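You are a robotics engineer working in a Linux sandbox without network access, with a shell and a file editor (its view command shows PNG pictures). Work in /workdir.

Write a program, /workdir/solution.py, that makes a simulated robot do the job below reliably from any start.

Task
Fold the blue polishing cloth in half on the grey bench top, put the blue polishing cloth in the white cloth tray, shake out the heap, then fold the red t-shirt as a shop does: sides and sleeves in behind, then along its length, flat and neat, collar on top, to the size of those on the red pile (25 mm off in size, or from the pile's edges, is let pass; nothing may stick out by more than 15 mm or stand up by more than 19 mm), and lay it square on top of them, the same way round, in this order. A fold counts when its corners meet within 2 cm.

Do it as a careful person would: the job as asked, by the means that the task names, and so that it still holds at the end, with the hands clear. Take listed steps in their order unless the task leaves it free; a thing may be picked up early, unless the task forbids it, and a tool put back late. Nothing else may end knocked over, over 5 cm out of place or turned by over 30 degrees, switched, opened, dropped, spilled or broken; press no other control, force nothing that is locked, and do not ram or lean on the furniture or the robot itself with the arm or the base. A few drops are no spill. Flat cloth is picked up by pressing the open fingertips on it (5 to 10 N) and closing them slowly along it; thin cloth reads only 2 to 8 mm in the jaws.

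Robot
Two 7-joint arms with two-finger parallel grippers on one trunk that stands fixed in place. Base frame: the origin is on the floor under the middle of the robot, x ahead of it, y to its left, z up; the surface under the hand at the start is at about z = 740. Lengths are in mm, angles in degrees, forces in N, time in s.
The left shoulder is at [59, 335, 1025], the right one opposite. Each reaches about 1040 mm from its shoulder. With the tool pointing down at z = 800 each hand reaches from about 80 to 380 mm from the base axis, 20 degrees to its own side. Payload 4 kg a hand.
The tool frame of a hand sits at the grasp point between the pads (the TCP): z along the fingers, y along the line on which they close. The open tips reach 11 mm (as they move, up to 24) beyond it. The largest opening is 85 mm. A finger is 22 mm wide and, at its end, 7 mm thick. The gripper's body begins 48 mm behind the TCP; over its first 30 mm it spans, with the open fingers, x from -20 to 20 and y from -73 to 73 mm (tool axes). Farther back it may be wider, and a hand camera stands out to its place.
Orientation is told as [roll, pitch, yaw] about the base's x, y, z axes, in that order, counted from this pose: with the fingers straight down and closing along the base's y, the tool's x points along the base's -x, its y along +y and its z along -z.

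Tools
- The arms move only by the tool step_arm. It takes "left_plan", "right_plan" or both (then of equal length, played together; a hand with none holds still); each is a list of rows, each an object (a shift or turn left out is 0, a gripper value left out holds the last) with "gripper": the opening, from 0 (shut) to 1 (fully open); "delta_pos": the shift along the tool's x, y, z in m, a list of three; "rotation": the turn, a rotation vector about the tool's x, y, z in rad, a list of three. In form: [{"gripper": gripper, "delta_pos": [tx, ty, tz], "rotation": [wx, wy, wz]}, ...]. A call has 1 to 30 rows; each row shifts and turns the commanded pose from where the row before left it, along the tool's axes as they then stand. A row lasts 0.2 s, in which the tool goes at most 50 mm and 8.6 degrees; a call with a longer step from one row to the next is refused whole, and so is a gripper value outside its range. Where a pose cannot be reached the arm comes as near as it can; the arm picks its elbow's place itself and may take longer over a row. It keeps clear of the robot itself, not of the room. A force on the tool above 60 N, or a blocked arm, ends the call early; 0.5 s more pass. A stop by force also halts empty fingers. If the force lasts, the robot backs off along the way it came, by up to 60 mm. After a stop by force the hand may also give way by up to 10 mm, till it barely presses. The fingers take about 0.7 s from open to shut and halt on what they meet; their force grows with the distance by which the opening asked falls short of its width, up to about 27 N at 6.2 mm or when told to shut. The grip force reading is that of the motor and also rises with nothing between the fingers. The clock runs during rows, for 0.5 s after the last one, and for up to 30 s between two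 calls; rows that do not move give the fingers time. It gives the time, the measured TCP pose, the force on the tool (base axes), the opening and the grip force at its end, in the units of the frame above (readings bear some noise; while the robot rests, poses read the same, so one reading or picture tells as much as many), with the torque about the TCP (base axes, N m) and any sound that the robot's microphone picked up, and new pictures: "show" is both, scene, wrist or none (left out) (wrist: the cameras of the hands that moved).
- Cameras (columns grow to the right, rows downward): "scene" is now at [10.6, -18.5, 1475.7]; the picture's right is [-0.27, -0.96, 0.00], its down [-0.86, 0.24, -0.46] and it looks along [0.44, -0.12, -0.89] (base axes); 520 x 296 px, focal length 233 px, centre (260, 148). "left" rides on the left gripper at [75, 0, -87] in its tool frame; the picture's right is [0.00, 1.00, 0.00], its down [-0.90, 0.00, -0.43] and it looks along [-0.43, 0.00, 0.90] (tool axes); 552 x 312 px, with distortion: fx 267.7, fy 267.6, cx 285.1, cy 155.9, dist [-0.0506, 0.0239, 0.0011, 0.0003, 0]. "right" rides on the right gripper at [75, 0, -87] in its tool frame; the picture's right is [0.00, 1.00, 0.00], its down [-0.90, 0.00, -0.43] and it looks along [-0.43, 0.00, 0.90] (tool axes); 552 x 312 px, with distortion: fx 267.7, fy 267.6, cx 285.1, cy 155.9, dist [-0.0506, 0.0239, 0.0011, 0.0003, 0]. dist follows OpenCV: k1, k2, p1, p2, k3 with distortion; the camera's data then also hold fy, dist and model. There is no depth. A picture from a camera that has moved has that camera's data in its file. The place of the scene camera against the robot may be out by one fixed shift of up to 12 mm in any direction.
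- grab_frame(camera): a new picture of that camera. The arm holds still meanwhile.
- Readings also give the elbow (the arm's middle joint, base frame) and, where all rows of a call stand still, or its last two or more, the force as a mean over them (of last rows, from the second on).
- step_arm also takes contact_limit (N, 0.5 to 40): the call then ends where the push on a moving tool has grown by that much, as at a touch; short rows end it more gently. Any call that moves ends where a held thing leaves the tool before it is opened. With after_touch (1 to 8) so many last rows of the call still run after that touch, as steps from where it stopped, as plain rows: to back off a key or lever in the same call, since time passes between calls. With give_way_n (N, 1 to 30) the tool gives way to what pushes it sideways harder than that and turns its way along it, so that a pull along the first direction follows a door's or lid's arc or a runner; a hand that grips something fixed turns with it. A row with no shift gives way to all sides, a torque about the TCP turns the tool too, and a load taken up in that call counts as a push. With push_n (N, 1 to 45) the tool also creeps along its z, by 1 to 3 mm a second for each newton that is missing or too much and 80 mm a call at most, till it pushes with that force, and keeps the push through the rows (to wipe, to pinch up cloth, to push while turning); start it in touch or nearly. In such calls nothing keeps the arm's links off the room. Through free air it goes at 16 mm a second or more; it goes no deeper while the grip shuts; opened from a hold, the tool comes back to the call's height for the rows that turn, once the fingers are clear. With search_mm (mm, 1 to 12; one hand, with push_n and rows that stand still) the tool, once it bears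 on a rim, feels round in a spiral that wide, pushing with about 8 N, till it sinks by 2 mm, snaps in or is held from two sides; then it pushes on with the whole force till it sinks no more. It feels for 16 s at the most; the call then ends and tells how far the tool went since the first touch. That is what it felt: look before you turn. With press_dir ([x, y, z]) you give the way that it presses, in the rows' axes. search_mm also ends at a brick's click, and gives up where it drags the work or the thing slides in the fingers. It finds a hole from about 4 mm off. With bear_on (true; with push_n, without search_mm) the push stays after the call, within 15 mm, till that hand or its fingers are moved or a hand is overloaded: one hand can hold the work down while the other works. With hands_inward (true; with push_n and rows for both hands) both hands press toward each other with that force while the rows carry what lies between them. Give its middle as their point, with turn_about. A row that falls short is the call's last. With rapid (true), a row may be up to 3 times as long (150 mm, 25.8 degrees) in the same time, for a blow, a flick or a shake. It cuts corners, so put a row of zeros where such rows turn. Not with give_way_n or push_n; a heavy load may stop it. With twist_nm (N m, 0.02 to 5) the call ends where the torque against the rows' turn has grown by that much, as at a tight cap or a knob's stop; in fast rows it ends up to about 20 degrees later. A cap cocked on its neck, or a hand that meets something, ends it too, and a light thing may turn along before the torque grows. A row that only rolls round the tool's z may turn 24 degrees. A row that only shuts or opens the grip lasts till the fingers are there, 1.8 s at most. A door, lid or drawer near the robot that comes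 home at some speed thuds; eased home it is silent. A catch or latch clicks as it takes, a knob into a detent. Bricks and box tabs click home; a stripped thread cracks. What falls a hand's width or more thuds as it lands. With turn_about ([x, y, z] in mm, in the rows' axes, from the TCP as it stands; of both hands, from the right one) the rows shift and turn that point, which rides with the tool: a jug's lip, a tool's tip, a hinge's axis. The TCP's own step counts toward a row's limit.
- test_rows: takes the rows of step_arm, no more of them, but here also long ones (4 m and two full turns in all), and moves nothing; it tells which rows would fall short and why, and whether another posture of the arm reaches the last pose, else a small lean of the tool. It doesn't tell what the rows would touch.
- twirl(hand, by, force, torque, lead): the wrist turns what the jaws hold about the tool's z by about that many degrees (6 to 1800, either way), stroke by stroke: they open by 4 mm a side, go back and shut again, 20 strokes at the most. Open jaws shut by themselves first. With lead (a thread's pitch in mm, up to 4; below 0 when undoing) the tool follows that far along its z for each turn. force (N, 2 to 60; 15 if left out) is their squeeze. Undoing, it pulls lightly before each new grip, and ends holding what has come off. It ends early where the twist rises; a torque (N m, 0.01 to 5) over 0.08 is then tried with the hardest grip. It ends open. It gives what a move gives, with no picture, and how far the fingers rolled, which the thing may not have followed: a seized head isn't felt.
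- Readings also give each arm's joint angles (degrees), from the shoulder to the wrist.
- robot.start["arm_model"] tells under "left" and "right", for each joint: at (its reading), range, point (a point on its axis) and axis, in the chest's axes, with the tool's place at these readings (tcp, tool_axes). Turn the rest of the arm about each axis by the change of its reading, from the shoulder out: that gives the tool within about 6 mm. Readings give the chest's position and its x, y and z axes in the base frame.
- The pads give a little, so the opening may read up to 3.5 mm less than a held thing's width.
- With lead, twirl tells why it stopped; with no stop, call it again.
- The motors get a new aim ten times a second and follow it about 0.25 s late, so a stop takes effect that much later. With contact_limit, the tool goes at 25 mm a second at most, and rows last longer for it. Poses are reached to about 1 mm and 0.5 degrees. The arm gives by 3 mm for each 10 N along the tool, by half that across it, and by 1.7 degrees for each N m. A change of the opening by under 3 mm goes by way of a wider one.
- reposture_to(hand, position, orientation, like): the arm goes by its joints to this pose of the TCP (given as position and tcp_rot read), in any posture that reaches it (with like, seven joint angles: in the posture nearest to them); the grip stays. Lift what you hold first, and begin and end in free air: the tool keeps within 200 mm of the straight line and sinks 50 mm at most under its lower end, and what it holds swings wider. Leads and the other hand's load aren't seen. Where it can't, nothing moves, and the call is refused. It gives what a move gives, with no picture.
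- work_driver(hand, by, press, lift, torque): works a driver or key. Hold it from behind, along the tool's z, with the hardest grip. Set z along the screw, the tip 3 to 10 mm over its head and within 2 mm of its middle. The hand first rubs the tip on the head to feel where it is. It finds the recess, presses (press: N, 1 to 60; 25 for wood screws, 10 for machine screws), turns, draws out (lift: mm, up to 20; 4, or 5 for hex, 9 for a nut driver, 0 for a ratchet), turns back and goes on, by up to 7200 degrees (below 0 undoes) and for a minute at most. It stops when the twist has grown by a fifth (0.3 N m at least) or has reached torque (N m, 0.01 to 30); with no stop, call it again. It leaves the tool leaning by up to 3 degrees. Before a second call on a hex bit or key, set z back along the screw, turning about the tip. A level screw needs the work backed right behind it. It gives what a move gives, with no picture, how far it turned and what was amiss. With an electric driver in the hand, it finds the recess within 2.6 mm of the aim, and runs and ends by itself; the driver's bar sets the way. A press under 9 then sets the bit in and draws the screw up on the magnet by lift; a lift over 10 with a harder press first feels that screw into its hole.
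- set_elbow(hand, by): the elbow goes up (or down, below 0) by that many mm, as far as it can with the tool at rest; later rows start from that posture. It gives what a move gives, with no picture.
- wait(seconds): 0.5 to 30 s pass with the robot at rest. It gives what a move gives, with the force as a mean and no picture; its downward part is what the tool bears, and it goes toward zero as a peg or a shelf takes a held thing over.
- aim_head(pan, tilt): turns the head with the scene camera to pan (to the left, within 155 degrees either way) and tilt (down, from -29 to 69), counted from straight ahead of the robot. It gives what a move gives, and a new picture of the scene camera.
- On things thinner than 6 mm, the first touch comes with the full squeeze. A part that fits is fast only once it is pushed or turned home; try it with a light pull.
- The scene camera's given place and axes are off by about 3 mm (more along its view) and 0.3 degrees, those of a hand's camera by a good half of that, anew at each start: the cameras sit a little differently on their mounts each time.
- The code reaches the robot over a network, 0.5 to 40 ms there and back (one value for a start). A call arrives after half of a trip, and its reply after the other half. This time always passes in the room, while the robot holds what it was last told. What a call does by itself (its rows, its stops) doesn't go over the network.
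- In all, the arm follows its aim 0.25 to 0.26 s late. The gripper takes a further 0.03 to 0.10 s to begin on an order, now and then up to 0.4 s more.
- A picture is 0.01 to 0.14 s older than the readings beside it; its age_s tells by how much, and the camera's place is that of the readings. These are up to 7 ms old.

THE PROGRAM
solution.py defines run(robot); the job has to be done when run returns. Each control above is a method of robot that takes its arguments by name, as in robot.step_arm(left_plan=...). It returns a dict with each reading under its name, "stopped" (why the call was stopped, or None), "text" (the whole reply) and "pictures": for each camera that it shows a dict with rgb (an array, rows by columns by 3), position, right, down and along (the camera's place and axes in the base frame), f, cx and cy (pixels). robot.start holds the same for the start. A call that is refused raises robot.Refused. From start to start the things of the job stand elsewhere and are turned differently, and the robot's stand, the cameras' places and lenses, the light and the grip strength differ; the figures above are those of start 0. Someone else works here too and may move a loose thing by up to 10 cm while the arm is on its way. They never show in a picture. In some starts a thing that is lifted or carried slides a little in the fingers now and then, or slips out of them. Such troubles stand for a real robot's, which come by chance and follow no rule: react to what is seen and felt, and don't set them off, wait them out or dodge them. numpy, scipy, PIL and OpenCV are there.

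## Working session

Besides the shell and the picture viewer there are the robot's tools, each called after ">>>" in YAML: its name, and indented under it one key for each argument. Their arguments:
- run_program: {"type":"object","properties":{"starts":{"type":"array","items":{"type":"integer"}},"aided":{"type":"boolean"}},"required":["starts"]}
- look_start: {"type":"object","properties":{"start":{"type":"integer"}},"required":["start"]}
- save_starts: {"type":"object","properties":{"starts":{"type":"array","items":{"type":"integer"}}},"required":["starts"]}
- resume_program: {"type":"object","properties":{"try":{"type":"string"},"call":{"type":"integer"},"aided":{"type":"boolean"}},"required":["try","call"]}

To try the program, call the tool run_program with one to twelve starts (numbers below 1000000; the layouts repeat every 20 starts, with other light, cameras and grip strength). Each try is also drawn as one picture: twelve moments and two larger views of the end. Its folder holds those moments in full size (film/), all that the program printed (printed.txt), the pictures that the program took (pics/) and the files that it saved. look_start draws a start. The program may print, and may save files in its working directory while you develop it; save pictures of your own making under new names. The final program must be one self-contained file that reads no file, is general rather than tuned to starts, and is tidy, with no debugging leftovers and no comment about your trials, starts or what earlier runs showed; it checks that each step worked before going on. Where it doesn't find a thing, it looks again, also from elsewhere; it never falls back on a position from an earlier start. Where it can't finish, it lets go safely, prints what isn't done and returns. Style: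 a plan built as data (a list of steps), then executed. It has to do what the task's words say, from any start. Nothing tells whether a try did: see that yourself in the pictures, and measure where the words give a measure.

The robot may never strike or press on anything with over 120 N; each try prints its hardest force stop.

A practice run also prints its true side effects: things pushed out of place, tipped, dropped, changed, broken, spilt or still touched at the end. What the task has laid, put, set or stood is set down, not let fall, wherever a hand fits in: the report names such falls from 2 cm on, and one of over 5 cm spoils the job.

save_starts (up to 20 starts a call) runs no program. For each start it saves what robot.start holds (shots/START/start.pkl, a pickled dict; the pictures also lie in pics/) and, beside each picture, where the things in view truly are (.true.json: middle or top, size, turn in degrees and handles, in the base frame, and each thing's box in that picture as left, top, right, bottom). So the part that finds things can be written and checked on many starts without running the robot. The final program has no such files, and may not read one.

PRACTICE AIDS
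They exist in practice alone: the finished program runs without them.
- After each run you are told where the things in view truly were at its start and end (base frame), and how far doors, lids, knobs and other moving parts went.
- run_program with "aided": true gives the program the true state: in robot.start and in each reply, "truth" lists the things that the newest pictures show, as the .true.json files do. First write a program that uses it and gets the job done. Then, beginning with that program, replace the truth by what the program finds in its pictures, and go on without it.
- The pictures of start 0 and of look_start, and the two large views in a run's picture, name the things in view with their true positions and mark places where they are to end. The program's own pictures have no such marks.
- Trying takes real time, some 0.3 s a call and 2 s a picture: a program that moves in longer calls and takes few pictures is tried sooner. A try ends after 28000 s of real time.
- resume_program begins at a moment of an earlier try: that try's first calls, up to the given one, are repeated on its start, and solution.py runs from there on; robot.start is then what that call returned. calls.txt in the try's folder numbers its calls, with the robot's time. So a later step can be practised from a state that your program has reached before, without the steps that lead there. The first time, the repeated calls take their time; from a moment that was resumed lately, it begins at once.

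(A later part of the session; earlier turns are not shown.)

```bash
cd /workdir; ls; wc -l src/*.py dev/*.py dev/*.sh; cat src/a_head.py src/b_motion.py
```

```text
dev
pics
runs
shots
solution.py
src
src_009
src_012
src_015
src_018
src_019
start0
    92 src/a_head.py
   351 src/b_motion.py
   214 src/c_vision.py
   180 src/d_skills.py
   132 src/e_job.py
   201 src/f_cloth.py
   354 src/g_shirt.py
    53 src/h_plan.py
    44 dev/base0.py
    18 dev/bstat.py
    12 dev/bv.py
    16 dev/bv2.py
    16 dev/bv3.py
    11 dev/bv4.py
    17 dev/bv5.py
    80 dev/dbg.py
    13 dev/dstat.py
    21 dev/dv.py
    37 dev/e10.py
    35 dev/e11.py
    52 dev/e12.py
    33 dev/e13.py
    34 dev/e14.py
    42 dev/e2.py
    99 dev/e3.py
    78 dev/e4.py
    19 dev/e5.py
    39 dev/e6.py
    23 dev/e7.py
    31 dev/e8.py
    36 dev/e9.py
     4 dev/ed.py
   107 dev/fake.py
    10 dev/hv.py
    11 dev/k1.py
    24 dev/k2.py
    24 dev/k3.py
   116 dev/lib.py
    15 dev/mont.py
    23 dev/pv.py
    16 dev/t1.py
     7 dev/t10.py
    11 dev/t11.py
    15 dev/t12.py
    12 dev/t13.py
    15 dev/t14.py
     9 dev/t15.py
    24 dev/t16.py
    17 dev/t17.py
    16 dev/t18.py
    22 dev/t19.py
    12 dev/t2.py
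    15 dev/t20.py
     8 dev/t21.py
    15 dev/t3.py
    15 dev/t4.py
    10 dev/t5.py
    18 dev/t6.py
     8 dev/t7.py
    14 dev/t8.py
    15 dev/t9.py
    21 dev/tv.py
     7 dev/va.py
    15 dev/views.py
    30 dev/vis.py
    13 dev/wv.py
     3 dev/bs.sh
     6 dev/dry.sh
     5 dev/fv.sh
     3 dev/sum.sh
     5 dev/sv.sh
     5 dev/uv.sh
  3124 total
import itertools
from collections import namedtuple

import cv2
import numpy as np
from scipy import ndimage, optimize
from scipy.spatial import cKDTree
from scipy.spatial.transform import Rotation as Rot

HANDS = ("left", "right")
SIDE = {"left": 1.0, "right": -1.0}
OTHER = {"left": "right", "right": "left"}
AHEAD, LEFT, UP = np.eye(3)
FINGERS_DOWN = np.diag([-1.0, 1.0, -1.0])
WIDE = 85.0

# The fixed furniture, in mm in the base frame.
BENCH_Z = 740.0
BENCH_NEAR, BENCH_FAR, BENCH_RIGHT, BENCH_LEFT = 208.0, 988.0, -830.0, 500.0
SHELF_X, SHELF_LEFT, SHELF_Z = 775.0, 230.0, 1305.0


class Failed(Exception):
    """A step did not work."""


# ---------------------------------------------------------------- geometry

def vec(*v):
    return np.array(v, float)


def norm(v):
    return float(np.linalg.norm(v))


def unit(v):
    return np.asarray(v, float) / max(norm(v), 1e-9)


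def at(p, z=BENCH_Z):
    return vec(p[0], p[1], z)


def flat(v):
    return unit(at(v, 0.0))


def across(v):
    """The level direction a quarter turn to the left of v."""
    return vec(-v[1], v[0], 0.0)


def heading(v):
    return float(np.degrees(np.arctan2(v[1], v[0])))


def toward(angle):
    return vec(np.cos(np.radians(angle)), np.sin(np.radians(angle)), 0.0)


def wrap(angle, period=360.0):
    return (angle + period / 2) % period - period / 2


def turn(axis, angle):
    return Rot.from_rotvec(unit(axis) * np.radians(angle)).as_matrix()


def mix(a, b, s):
    return a + (b - a) * s


def blend(R0, R1, s):
    return R0 @ Rot.from_rotvec(Rot.from_matrix(R0.T @ R1).as_rotvec() * s).as_matrix()


def aim(azimuth=0.0, tilt=0.0, spin=0.0):
    """Tool axes with the fingers leaning by tilt toward azimuth and closing across that way."""
    return Rot.from_euler("ZYZ", [azimuth, -tilt, 180 + spin], degrees=True).as_matrix() @ FINGERS_DOWN


def tip_reach(opening):
    """How far the fingertips stand beyond the TCP at this opening."""
    return 24.2 - 57.15 * (1 - np.sqrt(1 - ((opening / 2 - 6) / 57.15) ** 2))


def tips_at(p, R, opening=0.0):
    """The pose that has the fingertips centred over p and their lowest edge at its height."""
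    tcp = p - tip_reach(opening) * R[:, 2] + 7 * at(R[:, 0], 0) * np.clip(5 * R[2, 0], -1, 1)
    tcp[2] += 13 * abs(R[2, 0]) + (opening / 2 + 7) * abs(R[2, 1])
    return tcp, R, opening


# ---------------------------------------------------------------- arms

class Chain:
    """Kinematics of one arm."""

    UPPER, FORE, TOOL = 421.0, 314.5, 309.5
    RADII = np.array([55] * 6 + [48] * 4 + [50] * 4 + [42, 16, 32, 36], float)

    def __init__(self, start, hand):
        model = start["arm_model"][hand]
        chest = vec(*start["chest position"])
        self.side = SIDE[hand]
        self.q0 = np.radians(model["at"])
        self.low, self.high = np.radians(model["range"]).T
        self.points = np.array(model["point"]) + chest
        self.axes = np.array([unit(a) for a in model["axis"]])
        self.skew = np.array([np.cross(np.eye(3), a) for a in self.axes])
        self.tcp = np.array(model["tcp"]) + chest
        self.R = Rot.from_matrix(np.array(model["tool_axes"]).T).as_matrix()
        self.shoulder = at(self.points[0], self.points[1][2])

    def forward(self, q):
        d = (q - self.q0)[:, None, None]
        turns = np.eye(3) + np.sin(d) * self.skew + (1 - np.cos(d)) * (self.skew @ self.skew)
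        R, t = np.eye(3), np.zeros(3)
        points, axes = np.empty((7, 3)), np.empty((7, 3))
        for i in range(7):
            points[i], axes[i] = R @ self.points[i] + t, R @ self.axes[i]
            R = R @ turns[i]
            t = points[i] - R @ self.points[i]
        return R @ self.tcp + t, R @ self.R, points, axes

    def follow(self, q, p, R, rounds=5):
        """The joints after the least motion from q to the pose, and by how many mm it is missed."""
        for i in range(rounds + 1):
            p1, R1, points, axes = self.forward(q)
            D = R @ R1.T
            e = np.r_[(p - p1) / 300, (D[2, 1] - D[1, 2]) / 2, (D[0, 2] - D[2, 0]) / 2, (D[1, 0] - D[0, 1]) / 2]
            if norm(e) < 2e-3 or i == rounds:
                return q, 300 * norm(e)
            a, r = axes.T, (p1 - points).T / 300
            J = np.vstack([a[[1, 2, 0]] * r[[2, 0, 1]] - a[[2, 0, 1]] * r[[1, 2, 0]], a])
            for _ in range(2):
                wanted = q + J.T @ np.linalg.solve(J @ J.T + 1e-3 * np.eye(6), e)
                stuck = (wanted < q) & (q <= self.low) | (wanted > q) & (q >= self.high)
                if not stuck.any():
                    break
                J[:, stuck] = 0
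            q = np.clip(q + (wanted - q) / max(1, 2 * norm(wanted - q)), self.low, self.high)

    def elbow(self, span, swivel=0.0):
        """The upper arm for a wrist that is span from the shoulder, swung outward by swivel from on top."""
        d, axis = norm(span), unit(span)
        along = np.clip((d * d + self.UPPER ** 2 - self.FORE ** 2) / (2 * d), -self.UPPER, self.UPPER)
        out = np.cross(axis, unit(across(span + 0.6 * max(0, span[2]) * AHEAD)))
        out = unit(out if swivel == 0 else turn(axis, -self.side * swivel) @ out)
        return along * axis + np.sqrt(self.UPPER ** 2 - along ** 2) * out

    def postures(self, p, R):
        """Joint angles that reach the pose, for several places of the elbow."""
        span = p - self.TOOL * R[:, 2] - self.shoulder
        if not 240 < norm(span) < self.UPPER + self.FORE - 2:
            return []
        found = []
        for swivel in (-25, 1, 20, 40, 60, 80, 100):
            upper = self.elbow(span, swivel)
            z, fore = unit(upper), unit(span - upper)
            y = unit(np.cross(z, fore))
            a = Rot.from_matrix(np.c_[np.cross(y, z), y, z]).as_euler("ZYZ")
            wrist = np.c_[np.cross(y, fore), y, fore].T @ R @ np.diag([-1.0, -1.0, 1.0])
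            b = Rot.from_matrix(wrist).as_euler("ZYZ")
            for c in (b, b * (1, -1, 1) + (np.pi, 0, np.pi)):
                s = self.side
                q = wrap(vec(-s * a[0], a[1], s * a[2], np.arccos(z @ fore), s * c[0], c[1], s * c[2]), 2 * np.pi)
                q, miss = self.follow(q, p, R, 12)
                if miss < 2:
                    found.append(q)
        return found

    def spheres(self, q):
        """Centres of spheres (sized as in RADII) that cover the arm, the gripper and its camera."""
        p, R, points, _ = self.forward(q)
        elbow, wrist = points[3], p - self.TOOL * R[:, 2]
        tool = np.array([[0, 0, -309], [0, 0, -245], [0, 0, -185], [0, 0, -125], [0, 0, -65], [0, 0, -5],
                         [75, 0, -100], [55, 0, -170]], float)
        return np.vstack([np.linspace(self.shoulder, elbow, 6), np.linspace(elbow, wrist, 6)[1:-1], p + tool @ R.T])

    def strain(self, qs, balls):
        """How near a run of postures comes to the joints' ends, the furniture and the trunk."""
        room = np.degrees(np.minimum(qs - self.low, self.high - qs)).min(0)
        cost = (np.maximum(0, 1 - room / vec(20, 10, 20, 5, 20, 8, 20)) ** 2).sum() * 30
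        body = np.delete(balls, 15, 1)
        radii = np.delete(self.RADII, 15)
        cost += max(0, BENCH_Z + 45 - (body[:, :12, 2] - radii[:12]).min())
        cost += max(0, BENCH_Z + 15 - (body[:, 15:, 2] - radii[15:]).min())
        cost += max(0, (body[..., 0] + radii).max() - BENCH_FAR)
        into_shelf = ((balls - vec(SHELF_X, SHELF_LEFT, SHELF_Z)) * vec(1, -1, 1)).min(-1) + self.RADII
        cost += 2 * max(0, into_shelf.max() + 15)
        cost += max(0, 110 - (np.hypot(body[:, 2:, 0], body[:, 2:, 1]) - radii[2:]).min())
        return cost + np.abs(np.diff(qs, axis=0)).max(1).sum() * 0.6


def leg(speed=48.0, rows=1, **poses):
    """A straight piece of a path: per hand (position, axes, opening); speed is in mm a row."""
    return {"speed": speed, "rows": rows, "poses": poses}


def between(a, b, s):
    return a[0] + (b[0] - a[0]) * s, blend(a[1], b[1], s), a[2] + (b[2] - a[2]) * s


def degrees_apart(R0, R1):
    return np.degrees(np.arccos(np.clip((np.trace(R0.T @ R1) - 1) / 2, -1, 1)))


def clearance(a, b):
    """The least gap between the spheres of two arms."""
    return (np.linalg.norm(a[..., None, :] - b[..., None, :, :], axis=-1) - Chain.RADII[:, None] - Chain.RADII).min()


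class Arms:
    """Moves both hands along paths of absolute poses. A gripper works as well turned by half a turn
    about its fingers; self.half says for each hand which way round it is used at present."""

    HALVES = (np.eye(3), np.diag([-1.0, -1.0, 1.0]))
    JOINT_STEP = np.radians(9.5)

    def __init__(self, robot):
        self.robot = robot
        self.last = robot.start
        self.chain = {h: Chain(robot.start, h) for h in HANDS}
        self.half = {h: np.eye(3) for h in HANDS}
        self.pose = {}
        for h in HANDS:
            self.adopt(h)

    def opening(self, h):
        return self.last[h + "_opening"]

    def force(self, h):
        return vec(*self.last.get(h + "_mean force", self.last[h + "_wrist_force"]))

    def joints(self, h):
        return np.radians(self.last[h + "_joint angles"])

    def position(self, h):
        return vec(*self.last[h + "_position"])

    def axes(self, h):
        return Rot.from_euler("xyz", self.last[h + "_tcp_rot"], degrees=True).as_matrix() @ FINGERS_DOWN

    def tips(self, h):
        p, R, opening = self.pose[h]
        return p - tips_at(vec(0, 0, 0), R, opening)[0]

    def holds(self, h):
        return self.pose[h][2] == 0 and self.opening(h) > 0.8

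    def adopt(self, h, opening=None):
        """Takes the measured pose as the commanded one, as the robot does after a stop."""
        if opening is None:
            shut = self.opening(h) < 12 or self.last[h + "_finger_force"] > 15
            opening = 0.0 if shut else min(WIDE, self.opening(h))
        self.pose[h] = (self.position(h), self.axes(h) @ self.half[h], opening)

    def shifted(self, h, by=0.0, opening=None):
        p, R, w = self.pose[h]
        return p + by, R, w if opening is None else opening

    def awkwardness(self, h, p, R, point=(0, 0, 24)):
        """0 if an arm easily brings that point of its tool to p with these axes, else more."""
        chain = self.chain[h]
        wrist = p - R @ (vec(*point) + Chain.TOOL * UP)
        span = wrist - chain.shoulder
        d, bend = norm(span), np.degrees(np.arccos(0.999 * unit(span - chain.elbow(span)) @ R[:, 2]))
        room = min(norm(wrist[:2]), norm((wrist - self.chain[OTHER[h]].shoulder)[:2]))
        return max(0, 0.7 * (d - 690), 5 * (d - 712), 5 * (275 - d), 3 * (bend - 102), 5 * (205 - room),
                   (170 - wrist[0]) * np.clip(-SIDE[h] * wrist[1] / 100, 0, 2))

    def reaching(self, h, p, azimuth=None, tilt=0.0, point=(0, 0, 24)):
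        """Tool axes that lean along azimuth, as nearly by tilt as lets that point of the tool reach p."""
        azimuth = heading(p - self.chain[h].shoulder) if azimuth is None else azimuth

        def cost(t):
            return abs(t - tilt) + self.awkwardness(h, p, aim(azimuth, t), point)

        return aim(azimuth, tilt if cost(tilt) == 0 else min(tilt + np.arange(-70, 71, 1.5), key=cost))

    def nearest(self, h, p, R):
        """The tool axes nearest to R with which the fingertips reach p."""
        def bent(v):
            return R @ Rot.from_rotvec(np.radians([v[0], v[1], 0])).as_matrix()

        if self.awkwardness(h, p, R) == 0:
            return R
        return bent(optimize.minimize(lambda v: norm(v) + self.awkwardness(h, p, bent(v)), (0, 0), method="Nelder-Mead",
                                      tol=0.5, options={"initial_simplex": [(0, 0), (15, 0), (0, 15)]}).x)

    def call(self, name, **arguments):
        reply = getattr(self.robot, name)(**arguments)
        if "left_position" in reply:
            self.last = reply
        return reply

    @staticmethod
    def pieces(start, legs, most_turn=8.4):
        """For each leg: its first poses, its last poses and the number of rows that it needs."""
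        for piece in legs:
            end = {**start, **piece["poses"]}
            need = max(max(norm(end[h][0] - start[h][0]) / piece["speed"],
                           degrees_apart(start[h][1], end[h][1]) / most_turn) for h in HANDS)
            yield start, end, max(piece["rows"], int(np.ceil(need - 1e-6)))
            start = end

    def rows(self, legs, rapid=False):
        """The poses row by row, slowed where a joint would have to turn too fast."""
        q = {h: self.joints(h) for h in HANDS}
        rows = []
        for start, end, n in self.pieces(dict(self.pose), legs, 25.0 if rapid else 8.4):
            grid = np.linspace(0, 1, 2 * n + 1)
            time = np.full(2 * n, 0.5)
            for h in HANDS:
                if start[h] is not end[h] and not rapid:
                    for i, s in enumerate(grid):
                        p, R, _ = between(start[h], end[h], s)
                        before, q[h] = q[h], self.chain[h].follow(q[h], p, R @ self.half[h])[0]
                        if i:
                            time[i - 1] = max(time[i - 1], min(4, np.abs(q[h] - before).max() / self.JOINT_STEP))
            clock = np.r_[0, np.cumsum(time)]
            for t in np.linspace(0, clock[-1], int(np.ceil(clock[-1] - 1e-6)) + 1)[1:]:
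                rows.append({h: between(start[h], end[h], np.interp(t, clock, grid)) for h in HANDS})
        return rows

    def go(self, *legs, **options):
        """Runs the legs. Returns the reason if the robot stopped on the way."""
        hands = [h for h in HANDS if any(h in piece["poses"] for piece in legs)]
        rows = self.rows(legs, options.get("rapid", False))
        while rows:
            plans = {h + "_plan": [] for h in hands}
            for row in rows[:30]:
                for h in hands:
                    (p0, R0, _), (p1, R1, opening) = self.pose[h], row[h]
                    R0, R1 = R0 @ self.half[h], R1 @ self.half[h]
                    plans[h + "_plan"].append({"gripper": float(np.clip(opening / WIDE, 0, 1)),
                                               "delta_pos": (R0.T @ (p1 - p0) / 1000).tolist(),
                                               "rotation": Rot.from_matrix(R0.T @ R1).as_rotvec().tolist()})
                    self.pose[h] = row[h]
            stopped = self.call("step_arm", **plans, **options)["stopped"]
            for h in HANDS:
                if stopped:
                    self.adopt(h)
                elif norm(self.position(h) - self.pose[h][0]) > 4 + 1.5 * norm(self.force(h)):
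                    self.adopt(h, self.pose[h][2])
            if stopped:
                return stopped
            rows = rows[30:] and self.rows([leg(49.0, **rows[30])]) + rows[31:]
        return None

    def move(self, *legs, **options):
        """Runs legs on which nothing should stop the robot."""
        stopped = self.go(*legs, **options)
        if stopped:
            raise Failed(f"the robot stopped ({stopped})")

    def options(self, h, legs, halves):
        """Ways for one arm to run the legs, as (cost, half turn, posture to begin in, spheres)."""
        chain, now = self.chain[h], self.joints(h)
        first = {**self.pose, **legs[0]["poses"]}
        coarse = [{**piece, "speed": max(70.0, piece["speed"]), "rows": 1} for piece in legs[1:]]
        rest, rapid = [], [False] * 12
        for piece, (a, b, n) in zip(coarse, self.pieces(first, coarse, 14.0)):
            rest += [between(a[h], b[h], s) for s in np.linspace(0, 1, n + 1)[1:]]
            rapid += [piece["speed"] > 70] * n

        def trace(q, poses, half):
            qs, worst = [q], 0.0
            for p, R, _ in poses:
                if worst < 40:
                    q, miss = chain.follow(q, p, R @ half)
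                    worst = max(worst, miss)
                qs.append(q)
            return qs, worst

        def option(half, q):
            if q is None:
                here = (self.pose[h][0], self.pose[h][1] @ self.half[h] @ half, 0.0)
                qs, miss = trace(now, [between(here, first[h], s) for s in np.linspace(0, 1, 13)[1:]] + rest, half)
            else:
                qs, miss = trace(q, rest, half)
                qs = list(np.linspace(now, q, 13))[:-1] + qs
            balls = np.array([chain.spheres(x) for x in qs[1:]])
            haste = np.degrees(np.abs(np.diff(qs, axis=0))[rapid].max(initial=0))
            cost = chain.strain(np.array(qs), balls) + 5 * max(0, miss - 2) + 2 * max(0, haste - 11)
            cost += 2 * qs[12][2] ** 2 + (0 if q is None else 4)
            return cost, half, q, balls

        if h not in legs[0]["poses"]:
            return [option(self.half[h], None)]
        found = [option(half, q) for half in halves for q in [None] + chain.postures(first[h][0], first[h][1] @ half)]
        return sorted(found, key=lambda way: way[0])[:12]

    def choose(self, legs, halves=HALVES):
        """The cost of the best pair of ways for both arms, and that pair."""
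        best = None
        for pair in itertools.product(*(self.options(h, legs, halves) for h in HANDS)):
            cost = pair[0][0] + pair[1][0] + 30 * max(0, 1 - clearance(pair[0][3], pair[1][3]) / 50) ** 2
            if best is None or cost < best[0]:
                best = cost, dict(zip(HANDS, pair))
        return best

    def begin(self, legs, halves=HALVES):
        """Runs the first leg, through free air, into postures from which all the others can follow."""
        cost, ways = self.choose(legs, halves)
        first = legs[0]["poses"]
        for h in first:
            p, R, opening = self.pose[h]
            self.pose[h], self.half[h] = (p, R @ self.half[h] @ ways[h][1], opening), ways[h][1]
        direct = {h: first[h] for h in first if ways[h][2] is None}
        if len(direct) == len(first):
            self.go(leg(**direct))
        else:
            order = sorted(first, key=lambda h: -min(clearance(ways[h][3][:12], ways[OTHER[h]][3][0]),
                                                     clearance(ways[h][3][11], ways[OTHER[h]][3][:12])))
            for h in order + order[:1]:
                if self.arrived({h: first[h]}, 10):
                    continue
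                if h in direct:
                    self.go(leg(**direct))
                else:
                    self.reposture(h, first[h], ways[h][2])
        if len(direct) < len(first) or not self.arrived(first, 4):
            self.go(legs[0])
        if not self.arrived(first, 15):
            raise Failed("a hand cannot get to its place")
        return cost

    def arrived(self, poses, within):
        return all(norm(self.position(h) - p) < within and degrees_apart(self.axes(h) @ self.half[h], R) < within / 2
                   for h, (p, R, _) in poses.items())

    def reposture(self, h, pose, q):
        angles = Rot.from_matrix(pose[1] @ self.half[h] @ FINGERS_DOWN).as_euler("xyz", degrees=True)
        try:
            self.call("reposture_to", hand=h, position=pose[0].tolist(), orientation=angles.tolist(),
                      like=np.degrees(q).tolist())
        except self.robot.Refused:
            return False
        self.adopt(h, self.pose[h][2])
        return True
```

```bash
cd /workdir; cat src/g_shirt.py | head -420
```

```text
SHIRT_LENGTH, SHIRT_WIDTH = 645.0, 450.0
HANG, LAID = vec(520, 555, BENCH_Z + 650), vec(455, -175, BENCH_Z + 6)
TURNING_OVER = vec(480, -190, BENCH_Z + 650), vec(510, 130, BENCH_Z + 6)
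TO_THE_RIGHT, TO_THE_LEFT = range(-125, -64, 5), range(55, 116, 5)
PACKET_Z = PILE_Z + 17
SPREADING = 14.0  # by how much the folded strip widens when it is lifted and laid again


class ShirtJob(ClothJob):
    """The t-shirt."""

    def __init__(self, robot):
        super().__init__(robot)
        self.neck = None
        self.stacked = False

    def draw_out(self, shirt, tip):
        """Hangs the shirt from a tip and lays it out lengthwise. Returns where that tip ends."""
        p = at(shirt.inside(tip, 18))
        R = self.reaching("left", p)
        top, end = vec(820, 415, BENCH_Z + 830), vec(325, -280, BENCH_Z + 10)
        end[1] += max(0, 100 - self.pile.outside(end))
        legs = [leg(left=tips_at(vec(min(p[0], 700), p[1], BENCH_Z + 200), R)),
                leg(left=self.holding("left", vec(600, (p[1] + 300) / 2, BENCH_Z + 620), 60)),
                leg(left=self.holding("left", vec(690, 320, top[2]), 80, 0)),
                leg(left=self.holding("left", top, 80)),
                leg(20, left=self.holding("left", at(mix(top, end, 0.13), BENCH_Z + 700), 70)),
                leg(left=self.holding("left", at(mix(top, end, 0.6), BENCH_Z + 330), 45)),
                leg(left=self.holding("left", end, 25))]
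        self.pinch({"left": Grip(p, R, 50)}, legs)
        self.carry(*legs[:3])
        self.carry(*legs[3:5])
        self.carry(*legs[5:])
        self.release({"left": flat(end - top)}, 50)
        return end

    def throw(self, shirt, tips):
        """Hangs the shirt from two opposite tips, draws them apart, shakes it and lays it toward the robot."""
        top = vec(520, WORK_Y, BENCH_Z + 505)

        def laying(width):
            swing = [(590, 505), (660, 505), (715, 490), (745, 440), (745, 370)]
            end = vec(345, WORK_Y + 20, BENCH_Z + 8)
            over_pile = 28 * UP * (self.pile.outside(end - width * LEFT) < 85)
            return ([self.stretched(vec(x, WORK_Y, BENCH_Z + z), width * LEFT, 62, 150) for x, z in swing],
                    [self.stretched(vec(545, WORK_Y + 10, BENCH_Z + 180), width * LEFT, 45),
                     self.stretched(end + over_pile, width * LEFT - over_pile, 30)])

        grips, lift, _ = self.lifting(shirt, tips, 16, top, 62)
        apart = self.stretched(top, 400 * LEFT, 62, 5)
        self.pinch(grips, lift + [apart] + sum(laying(370), []))
        self.carry(*lift)
        self.go(apart, contact_limit=2.0)
        self.expect_held(HANDS)
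        width = norm(self.tips("left") - self.tips("right")) / 2 - 3
        log("RESULT width", 2 * width)
        self.carry(*self.shaking(self.pose), rapid=True)
        self.carry({**self.stretched(top, width * LEFT, 62), "rows": 4})
        swing, lay = laying(width)
        self.carry(*swing, rapid=True)
        self.carry(*lay)
        self.release({h: 0.5 * SIDE[h] * LEFT - 0.5 * AHEAD for h in HANDS}, 44)

    def unstack(self):
        """Takes the shirt off the pile again and sets it down on the bench."""
        p = at(self.pile.point(70, 60), PILE_Z + 14)
        R = self.reaching("right", p)
        legs = [leg(30, right=tips_at(p + 200 * UP, R)), leg(right=self.holding("right", p + vec(0, 60, 620), 65)),
                leg(right=self.holding("right", vec(620, 200, p[2] + 620), 65)),
                leg(right=self.holding("right", vec(520, -100, BENCH_Z + 25), 20))]
        self.begin([leg(left=self.watching("left"))], self.HALVES[:1])
        self.pinch({"right": Grip(p, R, 70)}, legs)
        self.carry(*legs[:1])
        self.stacked = False
        self.carry(*legs[1:])
        self.release({"right": -LEFT}, 60)

    def on_seam(self, side):
        """The point of the outline on a shoulder, that far left of the shirt's middle line."""
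        seam = self.neck.point(-yoke_drop(side), side)
        return self.shirt.edge[np.argmin(np.linalg.norm(self.shirt.edge - seam, axis=1))]

    def untangle(self, tip):
        """Draws the shirt out, again and again by its lowest tip, till it spans enough. Returns its two ends."""
        for count, enough in enumerate((718, 722, 710, 700, 690)):
            self.mind_time()
            end = self.draw_out(self.shirt, tip)
            self.shirt = shirt = self.find_shirt()
            tips = max(itertools.combinations(shirt.corners(1), 2), key=lambda pair: norm(pair[0] - pair[1]))
            log("RESULT span", norm(tips[0] - tips[1]))
            if norm(tips[0] - tips[1]) > enough:
                break
            tip = shirt.farthest_from(end)
            if count == 2:
                # A shirt that hangs from hem and collar by turns has its sleeves at the sides.
                sideways = across(flat(tip - end))
                tip = shirt.edge[np.argmax(np.abs((shirt.edge - shirt.centre) @ sideways))]
        return tips

    def shake_out(self):
        """Hangs and shakes the heap by its farthest tips until it lies with its neck and shoulders open."""
        if self.stacked:
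            self.unstack()
        self.shirt = self.find_shirt()
        tip = self.shirt.farthest_from(self.shirt.centre)
        for angle in itertools.cycle((95, 0, 95, -40)):
            tips = self.untangle(tip)
            self.throw(self.shirt, tips)
            self.shirt = shirt = self.find_shirt()
            error, self.neck = find_neck(shirt, range(-70, 71, 5))
            log("RESULT neck", error, heading(self.neck.way), "area", shirt.area / 1000, "up" if self.face_up() else "down")
            slant = heading(self.neck.way)
            if error < min(5.2, shirt.area / 42000) and shirt.area > 160000 and 28 < abs(slant) < 58:
                return
            tip = shirt.farthest_along(toward(np.sign(slant) * angle))

    def shoulder_grip(self, h, points, closing):
        """A pinch that closes as nearly along that line as the arm allows and does not stretch the yoke."""
        p = points[h]

        def cost(angle):
            R = self.gripping(h, p, turn(UP, angle) @ closing)
            return abs(angle) / 2 + np.degrees(np.arccos(-0.9999 * R[2, 2])) + self.awkwardness(h, p, R)

        R = self.gripping(h, p, turn(UP, min(range(-80, 91, 10), key=cost)) @ closing)
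        return Grip(p, R, 44, 22 * (R[:, 1] @ flat(points[OTHER[h]] - p)) * R[:, 1])

    def spread(self, hang, laid):
        """Hangs the shirt by its shoulders, draws them apart and lays it across the bench, from hang to laid."""
        neck, points = self.neck, {h: at(self.shirt.inside(self.on_seam(190 * SIDE[h]), 14)) for h in HANDS}
        # With the collar to the left, the left wrist needs a lead to get through the half turn.
        skew = {"left": 45 if heading(neck.way) > 60 else 15, "right": -15}
        grips = {h: self.shoulder_grip(h, points, turn(UP, skew[h]) @ neck.way) for h in HANDS}
        held = {h: g.p + g.slide for h, g in grips.items()}
        middle, half = (held["left"] + held["right"]) / 2, (held["left"] - held["right"]) / 2
        way = flat(laid - hang)
        line = wrap(heading(way) + 90, 180)
        angle = wrap(heading(half) - 90) + 90 - line

        def both(centre, turned, tilt, wider, speed=48.0):
            poses = {}
            tips = {h: centre + SIDE[h] * (norm(half) + wider) * toward(line + angle * (1 - turned)) for h in HANDS}
            for h, p in tips.items():
                inward = max(np.interp(p[0], (330, 650), (75, 30)), -SIDE[h] * heading(p - self.chain[h].shoulder))
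                yaw = heading(grips[h].R[:, 1]) + 90 - angle * turned
                poses[h] = self.holding(h, p, max(tilt, self.leaning(h, tips)), -SIDE[h] * inward, yaw)
            return leg(speed, **poses)

        over, low = vec(490, 130, hang[2]), at(hang, BENCH_Z + min(525, 0.9 * way @ (laid - hang)))
        halfway = mix(over, hang, 0.5)

        def laying(wider):
            out = [both(mix(over, hang, 0.8), 1, 70, wider, 30), both(hang, 1, 70, wider, 15)]
            return out + [{**out[-1], "rows": 3}], [
                both(low, 1, 65, wider, 25), both(mix(low, laid, 0.2) + 40 * UP, 1, 55, wider, 25),
                both(mix(low, laid, 0.6), 1, 25, wider, 35), both(laid, 1, 0, wider - 8, 35)]

        lift = [leg(30, **{h: tips_at(p + 60 * UP, grips[h].R) for h, p in held.items()})]
        lift += [both(mix(middle, over, s), max(0.7 * s * s, 1 - mix(180, 40, s) / max(angle, 1)), 70 * s, 0)
                 for s in (0.35, 0.6, 0.8, 1.0)]
        lift += [{**both(halfway, 0.9, 70, 0), "rows": rows} for rows in (1, 3)]
        apart = both(halfway, 0.9, 70, 40, 3)
        self.pinch(grips, lift + [apart] + sum(laying(20), []))
        self.carry(*lift)
        self.go(apart, contact_limit=2.0)
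        self.expect_held(HANDS)
        wider = norm(self.tips("left") - self.tips("right")) / 2 - norm(half) - 7
        log("RESULT wider", wider, 2 * (wider + norm(half)))
        for legs in laying(wider):
            self.carry(*legs)
        self.release({h: 0.7 * way + 0.3 * SIDE[h] * AHEAD for h in HANDS}, 40)

    def face_up(self):
        chest = Box(self.neck.point(-230, 0), self.neck.way, 260, 300)
        return ((self.view.light > 1.15) & self.shirt.mask & (chest.outside(GRID) < 0)).sum() * CELL ** 2 > 60

    def hem_corners(self):
        way = self.neck.way
        return {side: at(self.shirt.farthest_along(side * across(way) - way)) for side in (1, -1)}

    def survey_shirt(self, reach=115.0):
        """Looks steeply down on the shirt where it has been spread. Returns by how much its yoke is out of shape."""
        self.shirt = self.find_shirt(self.look(left=self.view_pose("left", vec(510, 310, BENCH_Z), 580, -90, 10),
                                               right=self.view_pose("right", vec(480, -35, BENCH_Z), 580, 90, 14)))
        error, self.neck = find_neck(self.shirt, TO_THE_RIGHT, reach)
        return error

    def turn_face_up(self):
        """A shirt that lies face down is laid the other way, so that the hands can change shoulders."""
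        if not self.face_up():
            self.spread(*TURNING_OVER)
            self.shirt = self.find_shirt()
            error, self.neck = find_neck(self.shirt, TO_THE_LEFT)
            log("RESULT turned", error, heading(self.neck.way), self.face_up(), self.shirt.area / 1000)
            if error > 5.2 or not self.face_up():
                raise Failed("the t-shirt does not come to lie face up")

    def lay_flat(self):
        """Spreads the shirt by its shoulders till it lies smooth, with its collar to the right."""
        for _ in range(2):
            self.spread(HANG, LAID)
            error = self.survey_shirt(150)
            hem = self.neck.local(np.array(list(self.hem_corners().values())))
            (length, skew), width = hem.mean(0), norm(hem[0] - hem[1])
            log("RESULT flat", error, heading(self.neck.way), "up" if self.face_up() else "down", "hem", length, skew, width, "area", self.shirt.area / 1000)
            if error > 4.6 or self.shirt.area < 240000 or not self.face_up():
                break
            if error < 3.6 and width > SHIRT_WIDTH - 50 and abs(length + SHIRT_LENGTH) < 38 and abs(skew) < 75:
                return
        raise Failed("the t-shirt does not come to lie flat")

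    def fold_side(self, side, shoulder, hem):
        """Lifts the fold line of one side, so that the side and its sleeve hang, and lays the body back over them."""
        line = flat(hem - shoulder)
        ends = {h: self.shirt.crossing((shoulder + hem) / 2, SIDE[h] * line) for h in HANDS}
        out = -side * across(line)
        points = {"left": ends["left"] - 17 * line, "right": ends["right"] + 18 * line}
        grips = {h: Grip(p, self.gripping(h, p, out), {"left": 58, "right": 44}[h]) for h, p in points.items()}
        drag, pull = 14, 22

        def both(height, lean, speed, rows=1, pull=0.0, drag=0.0):
            places = {h: p + height * (UP - out) + 5 * UP + drag * out + SIDE[h] * pull * line for h, p in points.items()}
            return leg(speed, rows, **{h: tips_at(p, self.rolled(h, p, grips[h].R, -out, lean)) for h, p in places.items()})

        hang = 200
        legs = [both(30, 0, 15, 1, pull / 2), both(hang + 35, 0, 30, 1, pull), both(hang + 30, 0, 5, 3, pull), both(hang - 40, 5, 18, 1, pull),
                both(12, 25, 24, 1, pull, drag), both(0, 30, 6, 1, 2, drag)]
        self.pinch(grips, legs)
        log("RESULT fold", side, "held", self.opening("left"), self.opening("right"))
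        self.carry(*legs[:3])
        self.carry(*legs[3:])
        self.release({h: out + 0.2 * SIDE[h] * line for h in HANDS}, 24)

    def sides(self, depths):
        """The shirt's far and near edges at these distances below the collar, and the way toward the collar."""
        way = self.shirt.box(self.neck.way).way
        return [np.array([self.shirt.crossing(self.neck.centre - d * way, s * across(way)) for d in depths])
                for s in (1, -1)] + [way]

    def fold_far_side(self):
        hem, half = self.hem_corners(), (self.pile.width - SPREADING) / 2
        self.fold_side(1, self.neck.point(-yoke_drop(half), half), mix(hem[-1], hem[1], 0.5 + half / SHIRT_WIDTH))

    def fold_near_side(self):
        self.survey_shirt()
        far, _, way = self.sides((90, 590))
        self.fold_side(-1, *(far - (self.pile.width - SPREADING + 2) * across(way)))

    def check_strip(self):
        error = self.survey_shirt()
        far, near, way = self.sides((70, 200, 360, 500, 590))
        widths, middles = (far - near) @ across(way), ((far + near) / 2 - self.neck.centre) @ across(way)
        log("RESULT strip", error, middles, widths, "top", TRUTH.get("red t-shirt", {}).get("top_z"))
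        if error > 4.5 or np.abs(widths - self.pile.width).max() > 30 or np.abs(middles).max() > 28:
            raise Failed("the t-shirt's sides do not lie folded in")

    def stack(self):
        """Lifts the strip at its cross fold, so that the hem's half hangs behind, and lays it on the pile."""
        self.find_pile()
        pile, neck, strip, hem = self.pile, self.neck, self.shirt.box(-LEFT), self.hem_corners()
        line = flat(across(neck.way) + flat(hem[1] - hem[-1]))
        opening, half, length = 80, 62, pile.length + 20
        ridge = opening / 2 - 6
        middle = sum(self.shirt.crossing(neck.centre - length * strip.way, side * line) for side in (1, -1)) / 2
        points = {h: middle + half * SIDE[h] * line for h in HANDS}
        end = pile.point(ridge - 6 - pile.length / 2, 0) + 14 * UP
        needed = self.reaching("left", end + half * across(pile.way), heading(pile.way) - 90)
        tilts = {"left": max(30, np.degrees(np.arccos(-0.9999 * needed[2, 2]))), "right": 28}
        grips = {h: Grip(p, self.reaching(h, p, heading(-SIDE[h] * line), tilts[h]), opening) for h, p in points.items()}
        angle = wrap(heading(across(pile.way)) - heading(line))
        hang = length - ridge

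        def both(centre, half, turned, lean, speed=35.0, rows=1):
            yaw, poses = turn(UP, angle * turned), {}
            for h in HANDS:
                p, R = centre + SIDE[h] * half * (yaw @ line), yaw @ grips[h].R
                axes = self.giving(h, p, R, -across(yaw @ line), lean)
                poses[h] = tips_at(p + 12 * ((axes - R)[:, 2] @ yaw @ line) * (yaw @ line), axes)
            return leg(speed, rows, **poses)

        top = middle + vec(0, -120, hang + 25)
        start = end + hang * pile.way + hang * UP
        over = start + 25 * UP

        def laying(half):
            return ([both(top + (over - top) * s + 25 * (1 - s) * UP, half, t, 50 * s) for s, t in ((0.25, 0.6), (0.5, 0.9), (0.75, 1), (1, 1))],
                    [both(over, half, 1, 50, 5, 4)] +
                    [both(start + (end - start) * s, half, 1, 50 + (30 - 50) * s, 20) for s in (0.05, 0.25, 0.5, 0.75, 1)])

        taut = half + 3
        lift = [both(middle + 60 * UP, half + 2, 0, 0, 15), both(top, taut, 0.15, 0, 30)]
        carry, lay = laying(taut)
        self.pinch(grips, lift + carry + lay, None, 9)
        held = self.opening("left"), self.opening("right")
        self.carry(*lift)
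        log("RESULT mid", "held", *held, self.opening("left"), self.opening("right"), "apart", 2 * taut)
        self.carry(*carry)
        self.snap("scene")
        self.carry(*lay)
        self.stacked = True
        self.release({h: 0.3 * SIDE[h] * across(pile.way) - pile.way for h in HANDS}, 28)

    def pat(self, places):
        """Pats the shirt on the pile with the open fingertips; places holds (along, left, opening)."""
        pile = self.pile
        R = self.reaching("right", pile.centre, heading(pile.way))

        def over(place, height, speed=48.0):
            p = pile.point(*place[:2]) + height * UP
            return leg(speed, right=tips_at(p, self.nearest("right", p, R), place[2]))

        first = leg(left=self.watching("left"), **over(places[0], 160)["poses"])
        legs = [over(place, *step) for place in places for step in ((62,), (13, 17), (13,), (62, 25))]
        self.begin([first] + legs[1::4])
        self.move(*legs, over(places[-1], 160))

    def smooth_packet(self):
        rows = np.linspace(20 - self.pile.length / 2, self.pile.length / 2 - 45, 7)
        self.pat([(along, 88, 60) for along in rows] + [(along, 0, 30) for along in rows[-2::-1]]
                 + [(along, -88, 60) for along in rows])

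    def packet_height(self):
        """How high the shirt stands above the pile, seen level from the side."""
        pile, R = self.pile, aim(heading(self.pile.way) - 90, 50, 180)
        above, level = (leg(left=(pile.point(0, left) + height * UP - R @ CAMERA_PLACE, R, WIDE))
                        for left, height in ((540, 160), (480, 44)))
        self.begin([above, level], self.HALVES[:1])
        self.move(level)
        picture = self.snap("left")[0]
        self.move(above)
        heights = np.arange(20.0, 100.0)
        plane = pile.point(np.arange(-180.0, 181.0, 2)[:, None], 0) + heights[:, None, None] * UP
        red = reddish(picture.warp(picture.colour, picture.project(plane)))
        log_side(self, picture)
        return heights[np.argmax(red.sum(1) < 3)]

    def check_square(self):
        pile = self.pile
        packet, printed = self.see_pile(PACKET_Z)
        off, box = pile.extents(packet.edge) - self.pile_extents, packet.box(pile.way)
        error, neck = find_neck(packet, heading(pile.way) + np.arange(-10, 11, 5), 100)
        sticking_out = np.abs(box.local(packet.edge)[:, 1]).max() - box.width / 2
        log("RESULT packet off", off.T.ravel(), "size", off[1] - off[0], "out", sticking_out, "neck", error, pile.local(neck.centre), "top", TRUTH.get("red t-shirt", {}).get("top_z"))
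        if (np.abs([*off, off[1] - off[0]]).max() > 24 or sticking_out > 15 or len(printed) < 300
                or error > 4.5 or abs(pile.local(neck.centre)[1]) > 25):
            raise Failed("the t-shirt does not lie neat and square on the pile")

    def check_flat(self):
        height = self.packet_height()
        log("RESULT height", PILE_Z + height)
        if height > 44:
            raise Failed("a part of the t-shirt stands up")
```

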